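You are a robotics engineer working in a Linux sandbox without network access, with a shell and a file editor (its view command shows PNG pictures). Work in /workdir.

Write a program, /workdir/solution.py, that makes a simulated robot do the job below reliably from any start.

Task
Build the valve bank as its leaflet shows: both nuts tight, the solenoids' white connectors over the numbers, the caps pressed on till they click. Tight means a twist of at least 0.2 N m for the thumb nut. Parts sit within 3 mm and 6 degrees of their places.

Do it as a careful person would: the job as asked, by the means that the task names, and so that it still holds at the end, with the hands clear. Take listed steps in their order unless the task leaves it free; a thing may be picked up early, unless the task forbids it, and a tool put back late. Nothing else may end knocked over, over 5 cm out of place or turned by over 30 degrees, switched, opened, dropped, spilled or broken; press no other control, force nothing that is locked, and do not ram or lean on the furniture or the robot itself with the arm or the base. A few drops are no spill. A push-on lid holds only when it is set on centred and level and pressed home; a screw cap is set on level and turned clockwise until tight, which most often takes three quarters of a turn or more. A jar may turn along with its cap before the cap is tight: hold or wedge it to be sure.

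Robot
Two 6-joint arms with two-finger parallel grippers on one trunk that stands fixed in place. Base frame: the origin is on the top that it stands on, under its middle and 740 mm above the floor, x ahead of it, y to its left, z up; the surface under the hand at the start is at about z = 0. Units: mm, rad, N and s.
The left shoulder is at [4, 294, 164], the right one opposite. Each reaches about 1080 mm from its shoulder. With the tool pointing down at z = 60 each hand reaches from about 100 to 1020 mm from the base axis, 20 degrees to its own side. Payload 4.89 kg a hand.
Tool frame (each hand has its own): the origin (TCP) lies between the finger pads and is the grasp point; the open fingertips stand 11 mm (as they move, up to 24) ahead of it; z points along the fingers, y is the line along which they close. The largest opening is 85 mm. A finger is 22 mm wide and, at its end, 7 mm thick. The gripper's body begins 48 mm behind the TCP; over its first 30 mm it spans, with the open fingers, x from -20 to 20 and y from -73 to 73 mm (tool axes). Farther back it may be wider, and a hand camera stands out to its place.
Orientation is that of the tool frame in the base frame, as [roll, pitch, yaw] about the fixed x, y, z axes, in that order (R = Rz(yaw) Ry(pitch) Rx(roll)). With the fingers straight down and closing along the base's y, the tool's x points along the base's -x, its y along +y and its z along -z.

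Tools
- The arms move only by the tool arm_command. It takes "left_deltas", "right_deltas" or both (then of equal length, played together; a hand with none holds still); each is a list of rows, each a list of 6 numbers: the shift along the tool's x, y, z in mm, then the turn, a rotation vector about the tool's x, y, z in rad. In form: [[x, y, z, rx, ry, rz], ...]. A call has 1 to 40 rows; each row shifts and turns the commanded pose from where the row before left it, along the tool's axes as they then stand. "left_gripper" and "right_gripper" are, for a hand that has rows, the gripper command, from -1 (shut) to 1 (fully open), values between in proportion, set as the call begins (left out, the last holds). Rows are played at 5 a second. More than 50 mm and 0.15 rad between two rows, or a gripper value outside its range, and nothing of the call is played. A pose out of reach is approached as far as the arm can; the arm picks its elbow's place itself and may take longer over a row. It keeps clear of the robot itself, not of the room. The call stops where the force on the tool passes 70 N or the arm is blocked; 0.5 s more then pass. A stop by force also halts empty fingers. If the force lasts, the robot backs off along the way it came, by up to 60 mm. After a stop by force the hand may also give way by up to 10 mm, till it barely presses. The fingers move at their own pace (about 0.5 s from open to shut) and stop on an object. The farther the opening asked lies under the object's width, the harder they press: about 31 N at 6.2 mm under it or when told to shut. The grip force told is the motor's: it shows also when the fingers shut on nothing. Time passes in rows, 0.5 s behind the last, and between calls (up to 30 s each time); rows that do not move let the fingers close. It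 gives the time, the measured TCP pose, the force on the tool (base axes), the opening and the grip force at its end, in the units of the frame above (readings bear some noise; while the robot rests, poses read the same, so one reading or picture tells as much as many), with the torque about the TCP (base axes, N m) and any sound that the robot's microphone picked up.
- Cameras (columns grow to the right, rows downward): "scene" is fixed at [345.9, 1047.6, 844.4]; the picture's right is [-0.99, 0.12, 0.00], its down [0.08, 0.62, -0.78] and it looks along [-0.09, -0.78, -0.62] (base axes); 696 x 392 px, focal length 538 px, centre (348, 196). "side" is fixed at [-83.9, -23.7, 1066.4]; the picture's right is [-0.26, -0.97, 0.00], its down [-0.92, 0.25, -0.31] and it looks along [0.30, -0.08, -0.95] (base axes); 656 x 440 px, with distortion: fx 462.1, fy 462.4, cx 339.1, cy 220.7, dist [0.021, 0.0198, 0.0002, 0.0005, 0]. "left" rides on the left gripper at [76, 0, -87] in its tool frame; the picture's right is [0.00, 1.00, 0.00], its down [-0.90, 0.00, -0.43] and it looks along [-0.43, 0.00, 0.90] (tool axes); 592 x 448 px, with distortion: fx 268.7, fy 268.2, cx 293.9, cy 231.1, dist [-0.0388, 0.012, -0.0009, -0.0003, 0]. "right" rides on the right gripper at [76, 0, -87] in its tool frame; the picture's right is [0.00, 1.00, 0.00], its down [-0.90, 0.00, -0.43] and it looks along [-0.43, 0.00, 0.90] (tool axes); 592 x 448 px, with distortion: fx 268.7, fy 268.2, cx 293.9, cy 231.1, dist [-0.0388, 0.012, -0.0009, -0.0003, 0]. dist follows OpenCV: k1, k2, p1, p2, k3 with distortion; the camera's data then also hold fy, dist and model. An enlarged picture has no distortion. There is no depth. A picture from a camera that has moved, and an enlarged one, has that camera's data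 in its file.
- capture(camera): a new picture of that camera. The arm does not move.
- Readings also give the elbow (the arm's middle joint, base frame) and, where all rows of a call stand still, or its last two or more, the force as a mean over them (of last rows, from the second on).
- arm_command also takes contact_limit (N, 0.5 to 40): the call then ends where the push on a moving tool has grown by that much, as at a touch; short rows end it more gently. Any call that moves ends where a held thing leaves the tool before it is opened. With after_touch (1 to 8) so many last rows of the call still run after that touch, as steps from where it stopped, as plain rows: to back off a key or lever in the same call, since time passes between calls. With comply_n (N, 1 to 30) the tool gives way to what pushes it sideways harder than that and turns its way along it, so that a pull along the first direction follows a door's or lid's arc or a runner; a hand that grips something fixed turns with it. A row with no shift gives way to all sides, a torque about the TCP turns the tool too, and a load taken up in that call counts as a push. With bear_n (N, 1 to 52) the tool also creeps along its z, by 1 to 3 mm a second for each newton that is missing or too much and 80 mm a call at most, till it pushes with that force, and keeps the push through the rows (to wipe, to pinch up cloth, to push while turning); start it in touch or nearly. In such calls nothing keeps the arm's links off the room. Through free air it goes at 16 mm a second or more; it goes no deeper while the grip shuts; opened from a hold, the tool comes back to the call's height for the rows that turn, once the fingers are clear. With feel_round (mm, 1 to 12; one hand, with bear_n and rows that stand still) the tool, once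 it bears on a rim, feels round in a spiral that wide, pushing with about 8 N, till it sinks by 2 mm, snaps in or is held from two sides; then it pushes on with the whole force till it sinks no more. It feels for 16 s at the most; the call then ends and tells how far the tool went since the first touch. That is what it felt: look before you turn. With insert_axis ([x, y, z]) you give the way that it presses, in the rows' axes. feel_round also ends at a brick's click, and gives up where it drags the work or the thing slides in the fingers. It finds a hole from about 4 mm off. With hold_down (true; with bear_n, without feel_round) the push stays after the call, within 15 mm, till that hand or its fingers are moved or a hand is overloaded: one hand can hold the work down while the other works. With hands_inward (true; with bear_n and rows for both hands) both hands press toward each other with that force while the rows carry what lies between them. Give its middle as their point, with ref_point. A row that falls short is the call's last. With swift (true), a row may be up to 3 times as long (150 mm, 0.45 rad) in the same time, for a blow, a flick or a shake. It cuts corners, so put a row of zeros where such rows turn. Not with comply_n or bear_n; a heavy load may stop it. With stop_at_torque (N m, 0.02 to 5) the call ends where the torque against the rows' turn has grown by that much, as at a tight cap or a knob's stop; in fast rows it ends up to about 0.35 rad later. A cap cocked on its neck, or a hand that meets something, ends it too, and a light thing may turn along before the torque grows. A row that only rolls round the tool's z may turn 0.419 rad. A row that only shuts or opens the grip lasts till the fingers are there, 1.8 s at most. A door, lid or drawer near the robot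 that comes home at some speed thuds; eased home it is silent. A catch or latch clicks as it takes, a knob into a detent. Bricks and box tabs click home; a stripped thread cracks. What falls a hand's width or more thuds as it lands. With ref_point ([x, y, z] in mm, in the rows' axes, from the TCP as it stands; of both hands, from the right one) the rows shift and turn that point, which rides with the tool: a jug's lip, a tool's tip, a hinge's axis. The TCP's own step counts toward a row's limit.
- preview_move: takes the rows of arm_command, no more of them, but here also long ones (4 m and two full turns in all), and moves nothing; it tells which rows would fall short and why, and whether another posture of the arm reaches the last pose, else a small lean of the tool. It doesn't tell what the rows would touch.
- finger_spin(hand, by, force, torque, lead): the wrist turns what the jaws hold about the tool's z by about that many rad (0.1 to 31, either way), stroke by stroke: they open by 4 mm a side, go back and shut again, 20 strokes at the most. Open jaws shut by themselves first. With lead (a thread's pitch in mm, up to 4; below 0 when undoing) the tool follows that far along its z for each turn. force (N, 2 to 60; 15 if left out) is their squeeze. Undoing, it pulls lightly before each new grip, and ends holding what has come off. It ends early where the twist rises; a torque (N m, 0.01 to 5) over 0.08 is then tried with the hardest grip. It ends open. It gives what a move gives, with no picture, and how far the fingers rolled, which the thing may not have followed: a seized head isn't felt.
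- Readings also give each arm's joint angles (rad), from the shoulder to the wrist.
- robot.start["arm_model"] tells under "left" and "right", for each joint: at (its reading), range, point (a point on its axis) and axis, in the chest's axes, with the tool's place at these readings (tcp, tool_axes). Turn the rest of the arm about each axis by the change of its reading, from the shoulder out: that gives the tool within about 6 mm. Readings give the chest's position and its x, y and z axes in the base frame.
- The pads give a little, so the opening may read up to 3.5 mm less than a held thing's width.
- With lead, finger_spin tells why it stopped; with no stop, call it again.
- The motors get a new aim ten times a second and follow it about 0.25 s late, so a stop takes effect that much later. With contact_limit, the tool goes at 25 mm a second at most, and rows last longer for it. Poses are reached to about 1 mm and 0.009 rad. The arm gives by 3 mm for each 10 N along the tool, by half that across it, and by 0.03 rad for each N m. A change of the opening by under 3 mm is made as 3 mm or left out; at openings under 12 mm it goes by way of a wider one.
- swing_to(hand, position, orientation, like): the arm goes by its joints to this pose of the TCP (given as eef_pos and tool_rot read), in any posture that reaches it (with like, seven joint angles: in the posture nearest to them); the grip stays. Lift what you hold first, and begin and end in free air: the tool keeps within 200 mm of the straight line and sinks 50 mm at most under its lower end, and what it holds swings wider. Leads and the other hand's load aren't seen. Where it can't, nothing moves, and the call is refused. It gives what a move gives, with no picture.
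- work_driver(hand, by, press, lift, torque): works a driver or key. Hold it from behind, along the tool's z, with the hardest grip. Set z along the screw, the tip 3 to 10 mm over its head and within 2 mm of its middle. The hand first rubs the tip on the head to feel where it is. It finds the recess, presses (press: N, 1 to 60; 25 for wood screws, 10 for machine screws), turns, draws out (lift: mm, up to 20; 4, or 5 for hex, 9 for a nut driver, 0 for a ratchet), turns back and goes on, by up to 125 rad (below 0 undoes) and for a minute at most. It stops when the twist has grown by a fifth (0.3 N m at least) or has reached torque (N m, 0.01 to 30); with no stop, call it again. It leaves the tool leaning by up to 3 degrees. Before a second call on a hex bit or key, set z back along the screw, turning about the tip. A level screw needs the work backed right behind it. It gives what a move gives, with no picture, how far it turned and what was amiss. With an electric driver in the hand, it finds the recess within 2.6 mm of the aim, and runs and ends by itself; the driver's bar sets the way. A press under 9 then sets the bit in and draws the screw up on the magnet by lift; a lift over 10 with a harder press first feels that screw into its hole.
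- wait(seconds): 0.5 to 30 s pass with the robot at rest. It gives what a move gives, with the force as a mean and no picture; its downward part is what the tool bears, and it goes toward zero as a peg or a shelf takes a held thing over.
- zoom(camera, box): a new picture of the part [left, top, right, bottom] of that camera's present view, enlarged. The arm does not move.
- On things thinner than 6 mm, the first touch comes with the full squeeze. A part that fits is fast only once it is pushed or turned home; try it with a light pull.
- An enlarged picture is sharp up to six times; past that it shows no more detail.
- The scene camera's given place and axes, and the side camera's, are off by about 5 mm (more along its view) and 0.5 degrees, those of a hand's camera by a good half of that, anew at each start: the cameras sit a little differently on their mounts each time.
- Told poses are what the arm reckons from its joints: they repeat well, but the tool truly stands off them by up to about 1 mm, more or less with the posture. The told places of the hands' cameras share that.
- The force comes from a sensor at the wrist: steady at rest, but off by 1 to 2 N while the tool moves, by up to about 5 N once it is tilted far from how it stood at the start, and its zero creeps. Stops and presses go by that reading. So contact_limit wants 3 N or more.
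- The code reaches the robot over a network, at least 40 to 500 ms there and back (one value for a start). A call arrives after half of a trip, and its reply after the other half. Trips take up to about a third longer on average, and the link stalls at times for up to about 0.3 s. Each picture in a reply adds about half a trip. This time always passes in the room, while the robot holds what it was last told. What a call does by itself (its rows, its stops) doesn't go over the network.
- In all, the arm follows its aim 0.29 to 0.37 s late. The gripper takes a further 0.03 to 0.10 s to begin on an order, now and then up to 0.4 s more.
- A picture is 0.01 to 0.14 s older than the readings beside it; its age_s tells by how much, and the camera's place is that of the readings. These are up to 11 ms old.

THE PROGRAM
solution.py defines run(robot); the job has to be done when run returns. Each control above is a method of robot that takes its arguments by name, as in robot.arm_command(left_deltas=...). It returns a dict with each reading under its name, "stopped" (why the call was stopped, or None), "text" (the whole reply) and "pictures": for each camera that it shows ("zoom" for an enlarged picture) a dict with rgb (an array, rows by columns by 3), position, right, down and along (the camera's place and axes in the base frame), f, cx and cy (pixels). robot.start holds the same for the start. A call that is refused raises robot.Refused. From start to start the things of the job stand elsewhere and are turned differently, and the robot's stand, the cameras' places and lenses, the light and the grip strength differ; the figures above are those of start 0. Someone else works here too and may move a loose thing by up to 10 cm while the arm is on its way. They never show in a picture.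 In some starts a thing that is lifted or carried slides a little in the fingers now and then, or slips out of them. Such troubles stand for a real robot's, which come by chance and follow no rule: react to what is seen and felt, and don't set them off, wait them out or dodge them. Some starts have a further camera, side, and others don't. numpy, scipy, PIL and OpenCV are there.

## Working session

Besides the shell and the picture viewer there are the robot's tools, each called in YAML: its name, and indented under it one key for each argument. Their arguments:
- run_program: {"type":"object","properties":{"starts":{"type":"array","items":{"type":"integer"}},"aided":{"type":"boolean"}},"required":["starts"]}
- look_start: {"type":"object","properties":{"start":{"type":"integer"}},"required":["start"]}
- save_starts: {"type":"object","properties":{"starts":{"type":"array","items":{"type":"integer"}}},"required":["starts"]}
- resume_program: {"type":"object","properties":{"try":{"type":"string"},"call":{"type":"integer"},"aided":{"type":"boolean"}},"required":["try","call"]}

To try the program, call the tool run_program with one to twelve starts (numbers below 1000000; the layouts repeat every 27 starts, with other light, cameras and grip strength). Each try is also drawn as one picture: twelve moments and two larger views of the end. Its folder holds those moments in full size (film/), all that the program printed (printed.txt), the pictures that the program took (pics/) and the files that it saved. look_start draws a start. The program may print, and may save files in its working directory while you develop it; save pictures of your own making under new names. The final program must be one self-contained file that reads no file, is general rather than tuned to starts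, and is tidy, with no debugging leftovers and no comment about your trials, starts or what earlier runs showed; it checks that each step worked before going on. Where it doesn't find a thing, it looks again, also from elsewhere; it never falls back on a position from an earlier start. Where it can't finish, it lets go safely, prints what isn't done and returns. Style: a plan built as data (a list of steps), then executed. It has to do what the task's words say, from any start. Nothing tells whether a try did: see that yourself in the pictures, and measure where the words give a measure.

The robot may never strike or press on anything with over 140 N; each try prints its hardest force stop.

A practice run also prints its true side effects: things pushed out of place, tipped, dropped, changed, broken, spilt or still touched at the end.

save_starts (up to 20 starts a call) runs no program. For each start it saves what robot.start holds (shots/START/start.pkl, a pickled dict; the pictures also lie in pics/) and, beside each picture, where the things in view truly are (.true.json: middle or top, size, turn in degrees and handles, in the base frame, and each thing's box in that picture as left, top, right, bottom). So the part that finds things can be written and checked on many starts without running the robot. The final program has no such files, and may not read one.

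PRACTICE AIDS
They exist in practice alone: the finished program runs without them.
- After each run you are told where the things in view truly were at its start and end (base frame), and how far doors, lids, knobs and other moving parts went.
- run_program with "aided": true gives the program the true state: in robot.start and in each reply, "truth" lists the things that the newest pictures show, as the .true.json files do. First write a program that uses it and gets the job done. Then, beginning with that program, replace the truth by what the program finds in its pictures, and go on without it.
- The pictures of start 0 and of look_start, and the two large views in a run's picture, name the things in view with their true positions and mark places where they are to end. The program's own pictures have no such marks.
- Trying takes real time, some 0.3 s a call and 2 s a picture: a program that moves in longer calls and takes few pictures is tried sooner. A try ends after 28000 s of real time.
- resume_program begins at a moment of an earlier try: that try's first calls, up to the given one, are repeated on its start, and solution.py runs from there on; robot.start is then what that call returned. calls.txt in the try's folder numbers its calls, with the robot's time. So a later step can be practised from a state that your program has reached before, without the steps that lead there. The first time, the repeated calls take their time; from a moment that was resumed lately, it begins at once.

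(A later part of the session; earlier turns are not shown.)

```bash
cd /workdir; cat src/g_things.py src/h_chart.py
```

```text
# ---------------------------------------------------------------- the things of the job

STATIONS, STUDS = (-52.0, 0.0, 52.0), (-100.0, 100.0)
DECK, BAR_TOP, STEM_TOP = 45.0, 57.7, 99.0

# The manifold's x runs from station 1 to station 3; its numbers and ports are on its -y side.
MANIFOLD = Shape([box(290, 90, 0, 6, 'black'), box(236, 56, 6, DECK, 'steel')],
                 [Circle(10.4, DECK - 1, x) for x in STATIONS], spacing=4)
FITTINGS = Shape([box(22, 15, 14, 30, 'brass', x=129), box(18, 18, 12, 30, 'steel', x=-127)]
                 + [box(17, 14, 12, 29, 'blue', x, -35) for x in STATIONS]
                 + [Rod(4, DECK, 66, 'steel', x) for x in STUDS])

# The leaflet's x runs along its foot, its y up the sheet. Two of its pictures are landmarks:
# the cap, and the bank from above, onto which ABOVE_PANEL maps the manifold's frame.
LEAFLET_SLOPE = shift(z=6) @ turn(x=PI / 3)
ABOVE_PANEL = shift(150.5, 64) @ np.diag([0.314, 0.314, 0, 1])
LEAFLET = Shape([box(420, 300, -3, 0, 'white', y=150), box(91, 28, 0, 0.3, 'black', 150.5, 64),
                 box(21, 24, 0, 0.3, 'yellow', -14.5, 124.5)], spacing=5)
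LEAFLET_STAND = Shape([box(426, 304, -200, 1, 'any', y=150)])
CARTON_HEIGHT, CARTON_DEPTH = 135.0, 260.0


# A pinch closes along the y of its frame; the less it costs, the better it holds.
Pinch = namedtuple('Pinch', 'frame width cost')
ALONG_X, ALONG_Z = turn(z=PI / 2), turn(x=PI / 2)
ROUND = 24


def stands(pose):
    """Whether a thing's own z points straight up."""
    return pose[2, 2] > 0.9999


@dataclass(eq=False)
class Kind:
    """A kind of loose thing.

    `attitudes` are the ways it can rest, the proper one first. `spins` is how often it looks
    alike in one turn about its z. `pinches` are where the fingers may take it.
    """
    name: str
    shape: Shape
    colour: str
    count: int
    attitudes: list
    spins: int
    pinches: tuple = ()

    def resting(self, attitude):
        """The pose in which it rests so on the origin."""
        middle = apply(attitude, self.shape.middle)
        return shift(-middle[0], -middle[1], -apply(attitude, self.shape.corners)[:, 2].min()) @ attitude

    def plain(self, pose):
        """A pose as `identify` would give it: a round thing's spin about its own axis is left out."""
        if self.spins != ROUND:
            return pose
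        axis = pose[:3, 2]
        yaw = np.arctan2(axis[1], axis[0]) if abs(axis[2]) < 0.9999 else 0.0
        return shift(*pose[:3, 3]) @ turn(z=yaw) @ turn(y=np.arccos(np.clip(axis[2], -1, 1)))

    def alike(self, pose):
        """The poses, turned about the upright, that cannot be told from this one."""
        spins = self.spins if abs(pose[2, 2]) > 0.9999 else 1
        return [pose @ turn(z=2 * PI * k / spins) for k in range(spins)]


@dataclass(eq=False)
class Part:
    """A loose thing; `merit` is how well it was recognised."""
    kind: Kind
    pose: np.ndarray
    merit: float = 1.0

    @property
    def middle(self):
        return apply(self.pose, self.kind.shape.middle)

    @property
    def corners(self):
        return apply(self.pose, self.kind.shape.corners)

    @property
    def thing(self):
        return self.kind.shape, self.pose

    @property
    def frame(self):
        """Points that frame it in a picture, with some room round it."""
        return np.vstack([self.corners + 6 * way for way in np.r_[np.eye(3), -np.eye(3)]])

    def refit(self, view, across, up=0.0):
        """Its pose as a close picture shows it, expected within so many mm; and the fit."""
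        spin = 0.06 * (len(self.kind.alike(self.pose)) < ROUND)
        return refine([view], self.kind.shape, self.pose, (across, across, up, 0, 0, spin), FINE_REACHES)


UPRIGHT, UPENDED, LYING = np.eye(4), turn(y=PI), turn(y=PI / 2)
REST_HEIGHT = 14.0
CARTRIDGE = Kind('cartridge', Shape([Rod(10, 0, 23, 'brass'), Rod(14, 23, 27, 'brass'),
                                     Rod(6, 27, 66.5, 'steel'), Rod(4, 66.5, 75.7, 'steel')],
                                    [Circle(10, 5.4), Circle(2.6, 77)]),
                 'brass', 3, [UPRIGHT, turn(y=1.765), turn(y=1.4)], ROUND,
                 (Pinch(shift(z=35.5), 12, 0), Pinch(shift(z=43), 12, 1.5), Pinch(shift(z=54), 12, 4),
                  Pinch(shift(z=25), 28, 5), Pinch(shift(z=38.5) @ ALONG_Z, 77, 5)))
BAR = Kind('clamp bar', Shape([box(232, 36, 0, 8, 'blue')], [Circle(6.4, 8, x) for x in STATIONS]
                              + [Circle(4.2, 8, x) for x in STUDS], spacing=3),
           'blue', 1, [UPRIGHT], 2, tuple(Pinch(shift(x, 0, 4), 36, abs(x) / 8) for x in (0, 26, -26, 52, -52)))
NUT = Kind('thumb nut', Shape([Rod(7, 0, 6.4, 'brass'), Rod(12.4, 6.4, 17, 'brass'), Rod(11.7, 17, 18, 'brass')],
                              [Circle(4.25, 18), Circle(4.25, 0)]),
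           'brass', 2, [UPRIGHT, turn(y=0.85), LYING, UPENDED], ROUND,
           (Pinch(shift(z=12), 25, 0), Pinch(shift(z=9) @ ALONG_Z, 18, 1)))
CAP = Kind('cap', Shape([Rod(9.5, 0, 15, 'yellow')], [Circle(4.2, 0)]),
           'yellow', 3, [UPRIGHT, LYING, UPENDED], ROUND,
           (Pinch(shift(z=8.5), 19, 0), Pinch(shift(z=8) @ ALONG_Z, 16, 1)))
SOLENOIDS = [Kind(f'{colour} solenoid',
                  Shape([box(30, 34, 0, 32, colour), box(20, 12, 6, 25, 'white', y=-23)],
                        [Circle(6.5, 32), Circle(6.5, 0)]),
                  colour, 1, [UPRIGHT, LYING, turn(x=-PI / 2), turn(x=PI / 2)], 1,
                  (Pinch(shift(0, -6, 16), 46, 1.5), Pinch(shift(z=16) @ ALONG_Z, 32, 1),
                   *(Pinch(shift(0, y, 16) @ ALONG_X, 30, abs(y) / 4) for y in (0, 11, -11))))
             for colour in ('red', 'black', 'green')]
RACK = Kind('rack', Shape([box(170, 48, 0, 20, 'tan')], spacing=4), 'tan', 1, [UPRIGHT], 2)
BAR_REST = Kind('bar rest', Shape([box(12, 60, 0, REST_HEIGHT, 'tan', x) for x in (-75, 75)]
                                  + [box(138, 16, 0, 7, 'tan')], spacing=4), 'tan', 1, [UPRIGHT], 2)
PARTS = [BAR, CARTRIDGE, NUT, CAP, *SOLENOIDS]
KINDS = [BAR, RACK, BAR_REST, *PARTS[1:]]


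# ---------------------------------------------------------------- finding things

# Hues (degrees) once the bench's own colour is divided out.
HUES = {'red': (-20, 15), 'tan': (15, 36.5), 'brass': (36.5, 46.7), 'yellow': (46.7, 65),
        'green': (110, 165), 'blue': (218, 255)}
# A gleam can make brass look yellow, and the reverse.
KINDRED = {'brass': ('brass', 'yellow'), 'yellow': ('brass', 'yellow')}
LEAST_SATURATION, BLACK_LEVEL = 0.3, 0.5
CHART_CELLS, LEAST_MERIT = 800, 0.7
Guess = namedtuple('Guess', 'agreed area pose')
agreed = attrgetter('agreed')


def kindred(colour):
    return KINDRED.get(colour, (colour,))


def disc(radius):
    size = 2 * int(round(radius)) + 1
    return cv2.getStructuringElement(cv2.MORPH_ELLIPSE, (size, size))


def fill(canvas, cells, value):
    corners = cv2.convexHull(np.clip(cells * 16, -1e6, 1e6).astype(np.int32))
    cv2.fillConvexPoly(canvas, corners, value, shift=4)


class Chart:
    """A picture laid flat on the bench, with a mask for each colour.

    The colours of the view's screens, the things already known, are left out of the masks.
    `blind` marks where they, or the picture's border, may hide something.
    """

    def __init__(self, view, bench, white=None):
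        self.view, self.eye = view, view.eye
        middle = view.on_level(view.size / 2, 0)
        self.cell = 0.9 * norm(middle - self.eye) / view.focal[0]
        self.origin = middle[:2] - self.cell * CHART_CELLS / 2
        steps = np.arange(CHART_CELLS) * self.cell
        self.x, self.y = np.meshgrid(self.origin[0] + steps, self.origin[1] + steps)
        pixels = view.project(np.dstack([self.x, self.y, 0 * self.x]))
        outside = ~view.inside(pixels)
        self.blind = outside | self.shadow(view.screens, 2)
        bare = (~self.blind & (bench[0, 0] < self.x) & (self.x < bench[1, 0])
                & (bench[0, 1] < self.y) & (self.y < bench[1, 1]))
        rgb = view.sample(pixels) + 6
        if white is None:
            white = np.median(rgb[bare] if bare.sum() > 500 else rgb[~outside], axis=0)
        self.white = white
        hue, saturation, self.light = cv2.split(cv2.cvtColor(rgb / white, cv2.COLOR_RGB2HSV))
        hue = (hue + 30) % 360 - 30
        self.masks = {colour: (low < hue) & (hue <= high) & (saturation > LEAST_SATURATION) & ~outside
                      for colour, (low, high) in HUES.items()}
        # Black plastic is a little bluer than the bench, a shadow a little warmer.
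        bluish = (rgb[..., 2] / white[2]) / (rgb[..., 1] / white[1]) - 1
        self.masks['black'] = (self.light < BLACK_LEVEL + np.minimum(1.5 * bluish, 0.1)) & (saturation < 0.4) & bare
        self.erase(view.screens)

    def erase(self, things):
        """Takes the things' colours out of the masks."""
        self.agreements = {}
        for colour, mask in self.masks.items():
            mask &= ~self.shadow(things, 4, None if colour == 'black' else ('any', *kindred(colour)))

    def mask(self, colours):
        return np.any([self.masks[colour] for colour in colours], axis=0)

    def cells(self, points):
        """Where points show in the chart."""
        reach = self.eye[2] / np.maximum(self.eye[2] - points[..., 2:], 1.0)
        return (self.eye[:2] + (points[..., :2] - self.eye[:2]) * reach - self.origin) / self.cell

    def point(self, cell, z):
        """The point at height z that shows in a cell."""
        out = self.origin + np.asarray(cell) * self.cell - self.eye[:2]
        return np.r_[self.eye[:2] + out * (1 - z / self.eye[2]), z]

    def shadow(self, things, margin, colours=None):
        """The cells that the things' solids, or those of some colours, cover."""
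        canvas = np.zeros((CHART_CELLS, CHART_CELLS), np.uint8)
        for shape, pose in things:
            for solid, hull in zip(shape.solids, shape.hulls):
                points = apply(pose, hull)
                if (colours is None or solid.colour in colours) and points[:, 2].min() < self.eye[2]:
                    fill(canvas, self.cells(points), 1)
        return cv2.dilate(canvas, disc(margin / self.cell)) > 0

    def blobs(self, colours, width, least_area):
        """The middle cells of the patches of some colours that are so wide, the largest first."""
        mask = cv2.morphologyEx(self.mask(colours).astype(np.uint8), cv2.MORPH_OPEN,
                                disc(width / 2 / self.cell))
        _, _, stats, middles = cv2.connectedComponentsWithStats(mask)
        areas = stats[1:, cv2.CC_STAT_AREA] * self.cell ** 2
        return [middles[k + 1] for k in np.argsort(-areas) if areas[k] > least_area]

    def has(self, colours, cell):
        """Whether the masks of some colours still have something round a cell."""
        (left, top), (right, bottom) = (np.maximum(cell + way * 8 / self.cell, 0).astype(int) for way in (-1, 1))
        return self.mask(colours)[top:bottom, left:right].mean() > 0.2

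    def agreement(self, colour):
        """What each cell says for a solid of a colour; for a grey one it can only speak against."""
        if colour not in self.agreements:
            if colour in self.masks:
                covered = self.blind | self.mask(self.masks)
                votes = np.select([self.masks[colour], self.mask(kindred(colour)), covered], [1, 0.4, -0.2], -1)
            else:
                votes = -0.5 * self.mask(HUES)
            self.agreements[colour] = votes.astype(np.float32)
        return self.agreements[colour]

    def match(self, shape, pose, reach):
        """Slides a shape over the bench to where its colours agree best with the chart.

        `agreed` is the area (mm2) that agrees less that which doesn't, `area` its coloured area.
        """
        hulls = [self.cells(apply(pose, hull)) for hull in shape.hulls]
        low, high = np.vstack(hulls).min(0), np.vstack(hulls).max(0)
        slack = int(reach / self.cell) + 1
        low, high = np.floor(low).astype(int), np.ceil(high).astype(int) + 1
        if (high - low).max() > 2 * CHART_CELLS:
            return Guess(0.0, 1.0, pose)
        drawn = np.zeros((high - low)[::-1], np.uint8)
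        colours = [solid.colour for solid in shape.solids]
        for index in shape.far_to_near(apply(inverse(pose), self.eye)):
            fill(drawn, hulls[index] - low, colours.index(colours[index]) + 1)
        scores = sum(cv2.matchTemplate(window(self.agreement(colour), low - slack, high + slack),
                                       (drawn == colours.index(colour) + 1).astype(np.float32),
                                       cv2.TM_CCORR) for colour in set(colours))
        _, best, _, place = cv2.minMaxLoc(scores)
        z = apply(pose, shape.middle)[2]
        slide = (np.array(place) - slack) * self.cell * (1 - z / self.eye[2])
        coloured = np.isin(drawn, [k + 1 for k, colour in enumerate(colours) if colour in self.masks])
        return Guess(best * self.cell ** 2, (coloured.sum() + 1) * self.cell ** 2, shift(*slide) @ pose)

    def shows(self, shape, pose):
        """Near 1 where the shape's colours are there, near -1 where they are seen to be missing."""
        guess = self.match(shape, pose, 3)
        return guess.agreed / guess.area

    def placed(self, shape, pose, colour, cell):
        """The pose, shifted over the bench till the shape's solids of a colour show in a cell."""
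        points = np.vstack([hull for solid, hull in zip(shape.solids, shape.hulls)
                            if solid.colour == colour])
        anchor = apply(pose, (points.min(0) + points.max(0)) / 2)
        return shift(*(self.point(cell, anchor[2]) - anchor)) @ pose


def window(image, low, high):
    """A part of an image, which may reach over its border."""
    return cv2.warpAffine(image, np.float32([[1, 0, -low[0]], [0, 1, -low[1]]]), tuple(map(int, high - low)),
                          flags=cv2.INTER_NEAREST, borderValue=-0.2)


def best_supported(fits):
    """Of fits of a large shape, the pose that the pictures bear out best; None if none will do."""
    fits = [(fit.support, pose) for pose, fit in fits if fit.support > 0.5 and fit.count > 150]
    return max(fits, key=lambda each: each[0])[1] if fits else None


def find_manifold(charts):
    """The manifold's pose, perhaps end for end; None if it doesn't show."""
    fits = []
    for chart in charts:
        ahead = shift(*chart.view.on_level(chart.view.size * [0.5, 0.35], 0))
        pose = max((chart.match(MANIFOLD, ahead @ turn(z=yaw), 300)
                    for yaw in np.arange(60) * PI / 60), key=agreed).pose
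        guess = max((chart.match(MANIFOLD, pose @ turn(z=yaw), 20) for yaw in (-0.025, 0, 0.025)),
                    key=agreed)
        fits.append(refine([chart.view], MANIFOLD, guess.pose, (8, 8, 0, 0, 0, 0.05), (8, 6, 4)))
    return best_supported(fits)


def right_way_round(charts, pose):
    """Of the manifold's two ways round, that which has its silencer and ports where they show."""
    def shown(way):
        return sum((chart.masks[colour] & chart.shadow([(FITTINGS, way)], 1, [colour])).sum()
                   for chart in charts for colour in ('brass', 'blue'))

    return max((pose, pose @ turn(z=PI)), key=shown)


def lights_at(charts, points):
    """How light the charts show rows of points; masked where they don't show them."""
    lights = []
    for chart in charts:
        column, row = np.clip(chart.cells(points), 0, CHART_CELLS - 1).astype(int).transpose(2, 0, 1)
        lights.append(np.ma.masked_array(chart.light[row, column], chart.blind[row, column]))
    return np.ma.hstack(lights)


def find_leaflet(charts):
    """The leaflet's pose, found by its yellow cap and its dark view from above; or None."""
    panel = apply(ABOVE_PANEL, [[x, y, 0] for x in range(-120, 121, 30) for y in (-30, 0, 30)])
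    paper = apply(ABOVE_PANEL, [[x, y, 0] for x in range(-120, 121, 30) for y in (-90, 90)])
    fits = []
    for chart in charts:
        for cell in chart.blobs(['yellow'], 8, 400):
            poses = [chart.placed(LEAFLET, turn(z=yaw) @ LEAFLET_SLOPE, 'yellow', cell)
                     for yaw in np.linspace(-0.8, 0.8, 81) - PI / 2]
            dark, light = (lights_at(charts, np.array([apply(pose, points) for pose in poses]))
                           for points in (panel, paper))
            contrast = (light.mean(1) - 2 * light.std(1) - dark.mean(1)).filled(-1)
            fits.append(refine([each.view for each in charts], LEAFLET, poses[contrast.argmax()],
                               (8, 8, 0, 0, 0, 0.05), (12, 8, 6, 4)))
    return best_supported(fits)


def solenoid_order(view, sheet, white):
    """The solenoids that a picture of the leaflet shows at the stations; None if it is unclear."""
    square = np.dstack([*np.meshgrid(np.arange(-18.0, 19), np.arange(-15.0, 16)), np.zeros((31, 37))])
    order = []
    for x in STATIONS:
        rgb = view.sample(view.project(apply(sheet @ ABOVE_PANEL @ shift(x), square))) + 6
        hue, saturation, _ = cv2.split(cv2.cvtColor(rgb / white, cv2.COLOR_RGB2HSV))
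        hue = (hue + 30) % 360 - 30
        shares = {colour: np.mean((HUES[colour][0] < hue) & (hue <= HUES[colour][1])
                                  & (saturation > LEAST_SATURATION)) for colour in ('red', 'green')}
        colour = max(shares, key=shares.get) if max(shares.values()) > 0.15 else 'black'
        order += [kind for kind in SOLENOIDS if kind.colour == colour]
    return order if len(set(order)) == len(SOLENOIDS) else None


def find_cartons(charts):
    """How far ahead the row of cartons begins; None if it doesn't show."""
    fronts = []
    for chart in charts:
        card = (chart.masks['tan'] | chart.masks['brass']).astype(np.uint8)
        wide = cv2.morphologyEx(card, cv2.MORPH_OPEN, np.ones((int(90 / chart.cell),) * 2, np.uint8))
        wide = cv2.dilate(wide, np.ones((1, int(200 / chart.cell)), np.uint8))
        strip = cv2.morphologyEx(card, cv2.MORPH_OPEN, np.ones((int(40 / chart.cell), 1), np.uint8))
        _, labels = cv2.connectedComponents(strip)
        cartons = np.isin(labels, labels[(wide & strip) > 0])
        fronts += list(chart.x[0, cartons.argmax(1)[cartons.any(1)]])
    return np.percentile(fronts, 20) if fronts else None


def find_wall(charts, span):
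    """Where, to the robot's right, the light bench ends at a dark wall; None if it doesn't show."""
    sides = np.arange(-450.0, -900.0, -4.0)
    points = np.dstack([*np.meshgrid(np.linspace(*span, 30), sides), np.zeros((len(sides), 30))])
    light = np.ma.log(np.ma.median(lights_at(charts, points), axis=1))
    drops = (light[:-2] - light[2:]).filled(0)
    return sides[drops.argmax() + 1] if drops.max() > 0.15 else None


def rest_poses(kind, attitude):
    """The poses in which a kind of thing rests on the origin, turned all the way round."""
    spins = len(kind.alike(attitude))
    count = 1 if spins == ROUND else 24
    return [turn(z=2 * PI / spins * k / count) @ kind.resting(attitude) for k in range(count)]


def edge_evidence(view, shape, pose):
    """The length (mm) of a shape's edges that a picture shows, less that which it lacks."""
    _, pixels, normals = outline(view, shape, inverse(view.pose) @ pose)
    if len(pixels) == 0:
        return 0.0
    scale = view.scale(apply(pose, shape.middle))
    gaps, strengths = nearest_edges(view, pixels, normals, 2 * scale)
    there = np.clip(strengths / view.grain / 4 - 0.5, 0, 1) * (np.abs(gaps) < max(scale, 1.2))
    return (there - 0.55).sum() * shape.spacing


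def identify(chart, cell, options):
    """The part that best explains a patch of colour, of the (kind, level) options; or None."""
    guesses = []
    for kind, level in options:
        for attitude in kind.attitudes:
            poses = [chart.placed(kind.shape, shift(z=level) @ pose, kind.colour, cell)
                     for pose in rest_poses(kind, attitude)]
            matches = [chart.match(kind.shape, pose, 6 + kind.shape.radius / 3) for pose in poses]
            around = [each.agreed for each in matches]
            peaks = (around >= np.roll(around, 1)) & (around >= np.roll(around, -1))
            guesses += [(guess, kind) for guess in itertools.compress(matches, peaks)]
    guesses.sort(key=lambda each: -each[0].agreed)
    most, best, found = guesses[0][0].agreed, -np.inf, None
    for guess, kind in guesses[:20]:
        if guess.agreed > max(0.6 * most, 0.3 * guess.area):
            pose, _ = refine([chart.view], kind.shape, guess.pose, (3, 3, 0, 0, 0, 0.15), (3, 2, 1.5, 1))
            guess = chart.match(kind.shape, pose, 0)
            edges = edge_evidence(chart.view, kind.shape, pose) / np.sqrt(most) / 10
            score = guess.agreed / most + edges + 0.04 * stands(pose)
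            if score > best:
                best, found = score, Part(kind, pose, guess.agreed / guess.area + edges)
    return found if found and found.merit > LEAST_MERIT else None
```

```bash
cd /workdir; cat src/i_bench.py src/j_grips.py
```

```text
# ---------------------------------------------------------------- the bench

START_HEIGHT, SURVEY_HEIGHT, CRUISE_HEIGHT = 340.0, 430.0, 100.0
REAR, LEFT_END = -330.0, 700.0
MAST = [(MAST_FOOT, np.eye(4)), rod_between(MAST_POLE[0][0], MAST_POLE[1][0], 25)]


class Bench:
    """What is known of the bench. Of the two arms `arm` works, while `idle` stands parked."""

    def __init__(self, robot):
        self.arm, self.idle = (Arm(robot, name) for name in SIDES)
        self.top = np.array([[-45.0, -520.0], [400.0, LEFT_END]])
        self.bounds = np.array([[REAR, -515.0], [700.0, LEFT_END]])
        self.manifold = self.leaflet = self.chart = self.hold = None
        self.floor = START_HEIGHT - 40
        self.furniture, self.loose, self.fitted = [], [], []
        self.open_seats, self.failures = [], []

    def things(self, but=None):
        """All that stands on the bench, as shapes with their poses."""
        fixed = [] if self.manifold is None else [(MANIFOLD, self.manifold), (FITTINGS, self.manifold)]
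        return (self.furniture + [thing for thing in fixed if thing[0] is not but]
                + [part.thing for part in self.fitted + self.loose if part is not but])

    def screens(self, but=None):
        return MAST + arm_screens(self.idle.side, self.idle.joints) + self.things(but)

    def room(self, arm, opening, but=None, **options):
        other = self.idle.joints if arm is self.arm else PARKED
        return Room(arm.side, other, self.things(but), self.bounds, opening, **options)

    def travel(self, goal, opening=None):
        """Takes the working hand to a pose, high over the loose things."""
        load = self.hold and apply(self.hold.held, self.hold.kind.shape.skin)
        width = max(self.arm.opening, opening or 0)
        room = self.room(self.arm, width, load=load, floor=self.floor, finger_margin=10, body_margin=15)
        self.arm.travel(goal, room, opening)

    @contextmanager
    def trying(self, tool):
        """Remembers a pose of the hand if work there goes wrong, so that others are preferred."""
        try:
            yield
        except Trouble:
            self.failures.append((self.arm, tool))
            raise

    def swap(self):
        """Parks the working arm, so that the other one can work."""
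        self.travel(forward(self.arm.side, PARKED)[0][0])
        self.arm, self.idle = self.idle, self.arm

    def look(self, points=None, but=None):
        view = self.arm.look(points)
        view.screens += self.screens(but)
        return view

    def reaches(self, pose):
        """Takes the open hand to a pose, if it can get there."""
        try:
            if np.isfinite(self.room(self.arm, FULL_OPENING).crowding([pose])[0]):
                self.travel(pose, FULL_OPENING)
                return True
        except NoRoute:
            pass
        return False

    def views_from(self, poses, but=None):
        """Yields a picture from each of the poses that the hand can get to."""
        return (self.look(but=but) for pose in poses if self.reaches(pose))

    def raise_hands(self):
        for arm in (self.arm, self.idle):
            if arm.pose[2, 3] < START_HEIGHT:
                arm.glide(shift(z=START_HEIGHT - arm.pose[2, 3]) @ arm.aim)
        self.arm, self.idle = self.idle, self.arm
        self.swap()

    def find_fixtures(self):
        """Finds the manifold, the leaflet, the cartons and the wall."""
        poses = [hand_pose((x, y, SURVEY_HEIGHT), yaw) for x, yaw in ((215, 0), (290, -0.4), (150, 0.3))
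                 for y in (230, -20, -270)]
        charts = []
        for view in self.views_from(poses):
            charts.append(Chart(view, self.top))
            if len(charts) >= 3:
                found = find_manifold(charts), find_leaflet(charts), find_cartons(charts)
                if all(each is not None for each in found):
                    break
        else:
            raise Trouble('the manifold, the leaflet or the cartons are nowhere to be seen')
        self.manifold, self.leaflet, front = found
        cartons = Shape([box(CARTON_DEPTH, 2400, 0, CARTON_HEIGHT, 'any', x=CARTON_DEPTH / 2)])
        self.furniture = [(LEAFLET_STAND, self.leaflet), (cartons, shift(x=front - 3))]
        self.top[1, 0], self.bounds[1, 0], self.floor = front, front + CARTON_DEPTH, CRUISE_HEIGHT
        views = [chart.view for chart in charts]
        close = self.calibrate(views)
        for view in views + close:
            view.pose = view.told @ self.arm.mount
            view.screens = [thing for thing in view.screens if thing[0] is not FITTINGS]
        self.manifold = right_way_round([Chart(view, self.top) for view in close], self.manifold)
        wall = find_wall([Chart(view, self.top) for view in views], (200, front - 20))
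        if wall is not None:
            self.top[0, 1] = self.bounds[0, 1] = wall

    def calibrate(self, earlier=()):
        """Finds how the camera sits on the hand from views of the manifold; returns the new ones."""
        x, y = self.manifold[:2, 3]
        poses = [hand_pose((x + 20, y, z), yaw * self.arm.side)
                 for yaw, z in ((0, 330), (-1.9, 215), (-0.6, 185), (0.7, 215))]
        views = list(self.views_from(poses, but=MANIFOLD))

        def manifold(values):
            return self.manifold @ twist([values[0], values[1], 0, 0, 0, values[2]])

        fit = fit_edges([*earlier, *views], MANIFOLD,
                        lambda values, view: inverse(view.told @ twist(values[3:])) @ manifold(values),
                        [10, 10, 0.1, 3, 3, 3, 0.01, 0.01, 0.01], [8, 6, 4, 3, 2, 1.5, 1, 0.7, 0.7])
        if len(views) < 3 or fit.support < 0.6:
            raise Trouble(f'the {self.arm.name} camera does not show the manifold well')
        self.manifold, self.arm.mount = manifold(fit.values), twist(fit.values[3:])
        return views

    def read_leaflet(self):
        """The solenoids in the order of the stations, as the leaflet's view from above has them."""
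        panel = apply(self.leaflet @ ABOVE_PANEL, [[x, y, 0] for x in (-190, 190) for y in (-90, 90)])
        x, y, _ = panel.mean(0)
        poses = [hand_pose((x - back, y + aside, z), -aside / 300, 0.15)
                 for back, z in ((150, 300), (110, 380)) for aside in (60, 160, -60)]
        for view in self.views_from(poses):
            white = Chart(view, self.top).white
            view.screens = self.arm.own_screens(self.arm.pose, FULL_OPENING)
            sheet, _ = refine([view], LEAFLET, self.leaflet, (8, 8, 0, 0, 0, 0.03), (10, 6, 4, 2))
            order = solenoid_order(self.arm.look(panel), sheet, white)
            if order:
                return order
        raise Trouble('the leaflet cannot be read')

    def levels_under(self, chart, cell, kind):
        """The heights of the surfaces on which a thing that shows in a cell may stand."""
        def foot(level):
            return chart.point(cell, level + 12) - 12 * UP

        levels = {0.0, REST_HEIGHT} if kind is BAR else {0.0}
        for shape, pose in self.things() if kind.spins != 2 else []:
            for solid in shape.solids:
                if isinstance(solid, Box) and solid.colour in ('black', 'steel', 'tan', 'blue'):
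                    level = pose[2, 3] + solid.high[2]
                    if stands(pose) and solid_gap(solid, apply(inverse(pose), foot(level))) < 6:
                        levels.add(level)
        levels |= {seat[2] for each, seat in self.open_seats if each is kind and norm(foot(seat[2]) - seat) < 25}
        return sorted(levels)

    def examine(self, chart, cell, colour):
        """Enlarges what shows at a cell of a chart; the part that it is, or None."""
        kinds = [kind for kind in KINDS if kind.colour in kindred(colour)]
        reach = max(kind.shape.radius for kind in kinds) + 25
        point = chart.point(cell, 12)
        close = Chart(self.look(ring(reach, 12, *point[:2], 8)[0]), self.top, chart.white)
        cells = close.blobs(kindred(colour), 5, 80)
        if not cells:
            return None
        cell = min(cells, key=lambda cell: norm(cell - close.cells(point)))
        return identify(close, cell, [(kind, level) for kind in kinds
                                      for level in self.levels_under(close, cell, kind)])

    def observe(self):
        """Brings the list of loose things up to date with what the camera sees; returns the chart."""
        known, self.loose = self.loose, []
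        chart = Chart(self.look(), self.top)
        self.loose = [part for part in known if chart.shows(*part.thing) > -0.5]
        chart.erase([part.thing for part in self.loose])
        for colours in dict.fromkeys(kindred(kind.colour) for kind in KINDS):
            for cell in chart.blobs(colours, 6, 120)[:10]:
                point = chart.point(cell, 12)[:2]
                if ((self.top[0] - 60 < point).all() and (point < self.top[1]).all() and chart.has(colours, cell)
                        and any(self.lacks(kind) for kind in KINDS if kind.colour in colours)):
                    part = self.examine(chart, cell, colours[0])
                    if part:
                        chart.erase([each.thing for each in self.note(part)])
        return chart

    def sight(self, part):
        """Looks afresh at a listed part from near by; returns what is there now, or None."""
        self.chart = self.observe()
        if part not in self.loose:
            return None
        self.loose.remove(part)
        found = self.examine(self.chart, self.chart.cells(part.middle), part.kind.colour)
        if found is None:
            pose, fit = part.refit(self.look(part.frame), 2)
            found = Part(part.kind, pose, part.merit) if fit.support > 0.7 and fit.count > 30 else None
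        return found and self.note(found)[0]

    def note(self, part):
        """Lists a part, in place of what was taken to be there; returns what it has listed."""
        parts = [part]
        if part.kind is BAR and abs(part.pose[2, 3] - REST_HEIGHT) < 1:
            parts.append(Part(BAR_REST, shift(z=-REST_HEIGHT) @ part.pose))
        for new in parts:
            self.loose = [old for old in self.loose if old.kind.colour not in kindred(new.kind.colour)
                          or norm(old.middle[:2] - new.middle[:2]) > 15] + [new]
        return parts

    def lacks(self, kind):
        return sum(part.kind is kind for part in self.loose + self.fitted) < kind.count

    def spots(self, spacing):
        """A grid of points just over the bench."""
        xs, ys = (np.arange(low + 15, high, spacing) for low, high in self.top.T)
        return np.array([[x, y, 10] for x in xs for y in ys if abs(y - self.manifold[1, 3]) < 600])

    def search(self, kinds):
        """Looks the bench over, with one hand and then the other, till all these parts are listed."""
        spots = self.spots(30)
        unseen = 1 / (1 + (norm(spots[:, :2] - self.arm.pose[:2, 3]) / 250) ** 2)
        for is_second in (False, True):
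            if is_second:
                self.swap()
            lookouts = self.lookouts(spots)
            for _ in range(min(7, len(lookouts))):
                pose, seen = lookouts.pop(np.argmax([unseen @ seen for _, seen in lookouts]))
                unseen[seen] *= 0.02
                if self.reaches(pose):
                    self.observe()
                if not any(map(self.lacks, kinds)):
                    return

    def lookouts(self, spots):
        """Poses high over the bench, each with the spots that show well from it."""
        poses = [hand_pose((x, self.manifold[1, 3] + y, SURVEY_HEIGHT), yaw) for x in (130, 230, 330)
                 for y in range(-420, 421, 140) for yaw in (0, PI / 2, PI, -PI / 2)]
        costs = self.room(self.arm, FULL_OPENING, body_margin=25).crowding(poses)
        lookouts = []
        screens = [thing for thing in self.screens() if thing[0] is not MANIFOLD and thing[0].radius > 60]
        for pose in itertools.compress(poses, costs < 0.3):
            view = self.arm.view_from(pose)
            view.screens += screens
            steep = norm(spots[:, :2] - view.eye[:2]) < 0.8 * view.eye[2]
            lookouts.append((pose, steep & view.inside(view.project(spots), 25) & ~view.screened(spots)))
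        return lookouts

    def free_spots(self, near):
        """A few places, not far from a point, where a part can stand with room all round."""
        spots = self.spots(25)
        posts = [(Shape([Rod(190, 0, 20, 'any')]), shift(*arm_foot(side))) for side in SIDES.values()]
        gaps = [shape_gap(spots, *thing) for thing in self.things() + posts + MAST]
        gaps += [spots[:, 0] - 60, 500 - np.abs(spots[:, 1] - self.manifold[1, 3])]
        gaps = np.min(gaps, axis=0)
        merits = np.where(gaps > 35, np.minimum(gaps, 80) - 0.03 * norm(spots - near), -np.inf)
        chosen = []
        while len(chosen) < 6 and np.isfinite(merits.max()):
            chosen.append(spots[merits.argmax()] * [1, 1, 0])
            merits[norm(spots - chosen[-1]) < 110] = -np.inf
        return chosen


# ---------------------------------------------------------------- choosing how to take a part

PINCH_DEPTH, PAD_WIDTH, FINGER_THICKNESS, TIP_CLEARANCE = 5.5, 22.0, 7.0, 1.7
FINGER_ROOM, HOVER_HEIGHT = 10.0, 110.0
LEANS = np.arange(-17, 19) * PI / 18
# How far off the pads' middle a part is taken, and by how much the fingers open round it.
ROOMY = [(0, FINGER_ROOM)]
SNUG = list(itertools.product((0, 7, -7), (FINGER_ROOM, 5)))
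EASY, FAIR = 10, 18
# A grip's pose is the tool's in the part's frame. A move takes a part from its `place` to its
# seat or, if it has a `goal`, to that pose in the open, from where a later move takes it on.
Grip = namedtuple('Grip', 'pose width opening cost')
Move = namedtuple('Move', 'cost arm part place grip goal')
cost = attrgetter('cost')


def lean_of(tool):
    """How far the fingers lean from straight down; infinite if that is too far to work so."""
    lean = np.arccos(np.clip(-tool[2, 2], -1, 1))
    return lean if abs(tool[2, 1]) < 0.45 and lean < 1.1 else np.inf


def flips(pose):
    """How many quarter turns a part is from upright."""
    return round(np.arccos(np.clip(pose[2, 2], -1, 1)) / (PI / 2))


def hover(tool):
    """The pose from which the hand comes down along its fingers."""
    return tool @ shift(z=HOVER_HEIGHT / tool[2, 2])


def grips(kind, attitudes, leans, ways):
    """Yields the grips that keep the fingertips off the bench with the part in these attitudes."""
    for pinch, side, lean in itertools.product(kind.pinches, (0, PI), leans):
        tip, half = tip_ahead(pinch.width), pinch.width / 2 + FINGER_THICKNESS
        tips = [[x * PAD_WIDTH / 2, y * half, tip] for x in (-1, 1) for y in (-1, 1)]
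        centred = pinch.frame @ hand_pose((0, 0, 0), side, lean) @ shift(z=PINCH_DEPTH - tip)
        leaning = sum(lean_of(attitude @ centred) ** 2 for attitude in attitudes)
        is_new = side == 0 or lean != 0 or kind.spins == 1
        for aside, room in ways if np.isfinite(leaning) and is_new else []:
            pose = deepest = centred @ shift(x=aside)
            for up in [attitude[2, :3] for attitude in attitudes]:
                lack = (kind.shape.corners @ up).min() + TIP_CLEARANCE - (apply(pose, tips) @ up).min()
                pose = shift(*up * max(lack, 0)) @ pose
            off = (inverse(deepest) @ pose)[:3, 3]
            if -off[2] < 8.5 and abs(aside + off[0]) < 8:
                awkward = 3 * leaning - 0.5 * off[2] + 0.5 * abs(aside) + 0.6 * (FINGER_ROOM - room)
                yield Grip(pose, pinch.width, min(pinch.width + room, FULL_OPENING), pinch.cost + awkward)


def grip_costs(bench, arm, kind, grip, places, part=None, slack=0.0):
    """How crowded it is to hold a part at each of some places, and to carry it to or from there."""
    tools = np.array([place @ grip.pose for place in places]).reshape(-1, 4, 4)
    costs = bench.room(arm, grip.opening, floor=-1, slack=slack).crowding(tools)
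    ways = [pose for tool in tools[costs < np.inf]
            for pose in (tool @ shift(z=-35), tool @ shift(z=-70), hover(tool))]
    laden = bench.room(arm, grip.opening, but=part, load=apply(inverse(grip.pose), kind.shape.skin), slack=slack)
    costs[costs < np.inf] += laden.crowding(ways).reshape(-1, 3).mean(1)
    for failed in [tool for each, tool in bench.failures if each is arm]:
        is_near = (norm(tools[:, :3, 3] - failed[:3, 3]) < 25) & (tools[:, :3, 2] @ failed[:3, 2] > 0.97)
        costs += is_near * (3 + 6 * (tools[:, :3, 0] @ failed[:3, 0] > 0.8))
    return costs


def pick_up(bench, arm, part, grip):
    """The best of the ways round in which a grip can take a part, as a move."""
    places = part.kind.alike(part.pose)
    costs = grip.cost + grip_costs(bench, arm, part.kind, grip, places, part)
    costs += [0.25 * norm(untwist(inverse(arm.pose) @ place @ grip.pose)[3:]) for place in places]
    return Move(costs.min(), arm, part, places[costs.argmin()], grip, None)


def onto_seat(bench, arm, kind, grip, seat, slack=0.0):
    """The best of the ways round in which a part in a grip can be seated: its cost and its pose.

    A nut needs room for whole turns, and begins where the wrist has a long turn ahead.
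    """
    places = kind.alike(seat)
    costs = grip_costs(bench, arm, kind, grip, places, slack=slack)
    joints = [solve_joints(arm.side, place @ grip.pose) for place in places]
    rolls = np.array([np.nan if each is None else arm.side * each[5] for each in joints])
    if kind is NUT:
        is_free = np.isfinite(costs).sum() >= len(costs) - 2 and np.isfinite(costs[np.abs(rolls) < 2.95]).all()
        costs += 2 * np.nan_to_num(np.abs(rolls - 2.5)) if is_free else np.inf
    else:
        costs += 0.1 * np.nan_to_num(np.abs(rolls))
    return costs.min(), places[costs.argmin()]


def open_places(bench, kind, attitude, near):
    """The poses in which a part can rest that way up on free spots, those on the best spot first."""
    things = bench.things() + MAST
    places = [shift(*spot) @ turn(z=k * PI / 4) @ kind.resting(attitude)
              for spot in bench.free_spots(near) for k in range(8)]
    return [place for place in places
            if min(shape_gap(apply(place, kind.shape.skin), *thing).min() for thing in things) > 12]


def direct_moves(bench, parts, seat, arm):
    """Yields the moves that take one of some standing parts straight to a seat."""
    kind = parts[0].kind
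    for grip in grips(kind, [UPRIGHT], [0.0], ROOMY):
        takes = [pick_up(bench, arm, part, grip) for part in parts if stands(part.pose)]
        if any(np.isfinite(move.cost) for move in takes):
            seating, _ = onto_seat(bench, arm, kind, grip, seat)
            yield from (move._replace(cost=move.cost + seating) for move in takes)


def relay_moves(bench, part, attitude, ways, arm):
    """Yields a few good moves that set a part down in the open, in an attitude."""
    takes = []
    for grip in sorted(grips(part.kind, [part.pose, attitude], LEANS, ways), key=cost):
        if sum(move.cost < grip.cost for move in takes) < 3:
            takes.append(pick_up(bench, arm, part, grip))
    takes = sorted((move for move in takes if np.isfinite(move.cost)), key=cost)[:3]
    goals = open_places(bench, part.kind, attitude, part.middle) if takes else []
    for move in takes:
        costs = move.cost + grip_costs(bench, arm, part.kind, move.grip, goals) + 0.02 * np.arange(len(goals))
        yield from (move._replace(cost=costs[k], goal=goals[k]) for k in np.argsort(costs)[:10])


def relay_rounds(bench, parts, most_flips, ways):
    """The kinds of relay that there are for some parts, those that leave one upright first."""
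    options = [(part, attitude) for part in parts for attitude in part.kind.attitudes
               if flips(attitude) <= most_flips]
    return [partial(relay_moves, bench, part, attitude, ways)
            for part, attitude in sorted(options, key=lambda option: flips(option[1]))]


def sound_move(bench, rounds, seat, limit):
    """From the first round that has one, a move under the cost limit that leads on to the seat."""
    for moves_of in rounds:
        moves = list(moves_of(bench.arm))
        if not any(move.cost < EASY for move in moves):
            moves += [move._replace(cost=move.cost + 3) for move in moves_of(bench.idle)]
        for move in sorted(moves, key=cost)[:15]:
            if move.cost < limit and (move.goal is None or seat is None or leads_on(bench, move, seat, limit)):
                return move
    return None


def leads_on(bench, move, seat, limit):
    """Whether, after a relay, each further move can get the part nearer upright or onto its seat."""
    after, part = copy.copy(bench), Part(move.part.kind, move.part.kind.plain(move.goal))
    after.loose = [part if each is move.part else each for each in bench.loose]
    rounds = [partial(direct_moves, after, [part], seat), *relay_rounds(after, [part], flips(part.pose) - 1, ROOMY)]
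    return sound_move(after, rounds, seat, limit) is not None


def choose_move(bench, kind, seat):
    """The next move toward seating a part of a kind; a neighbour's, if that is in the way."""
    parts = sorted((part for part in bench.loose if part.kind is kind), key=attrgetter('merit'))[::-1]
    if not parts:
        raise Trouble(f'no {kind.name} is to be seen')
    parts = parts[:kind.count - sum(part.kind is kind for part in bench.fitted)]
    points = np.vstack([seat[:3, 3], *(part.corners for part in parts)])
    distances = {other: norm(points - other.middle).min() for other in bench.loose
                 if other.kind.pinches and other not in parts}
    neighbours = [other for other in sorted(distances, key=distances.get) if distances[other] < 90]
    rounds = [partial(direct_moves, bench, parts, seat), *relay_rounds(bench, parts, 2, SNUG)]
    move = (sound_move(bench, rounds, seat, FAIR) or sound_move(bench, rounds, seat, np.inf)
            or sound_move(bench, relay_rounds(bench, neighbours, 2, SNUG), None, np.inf))
    if not move:
        raise Trouble(f'neither hand can get at a {kind.name}')
    return move
```

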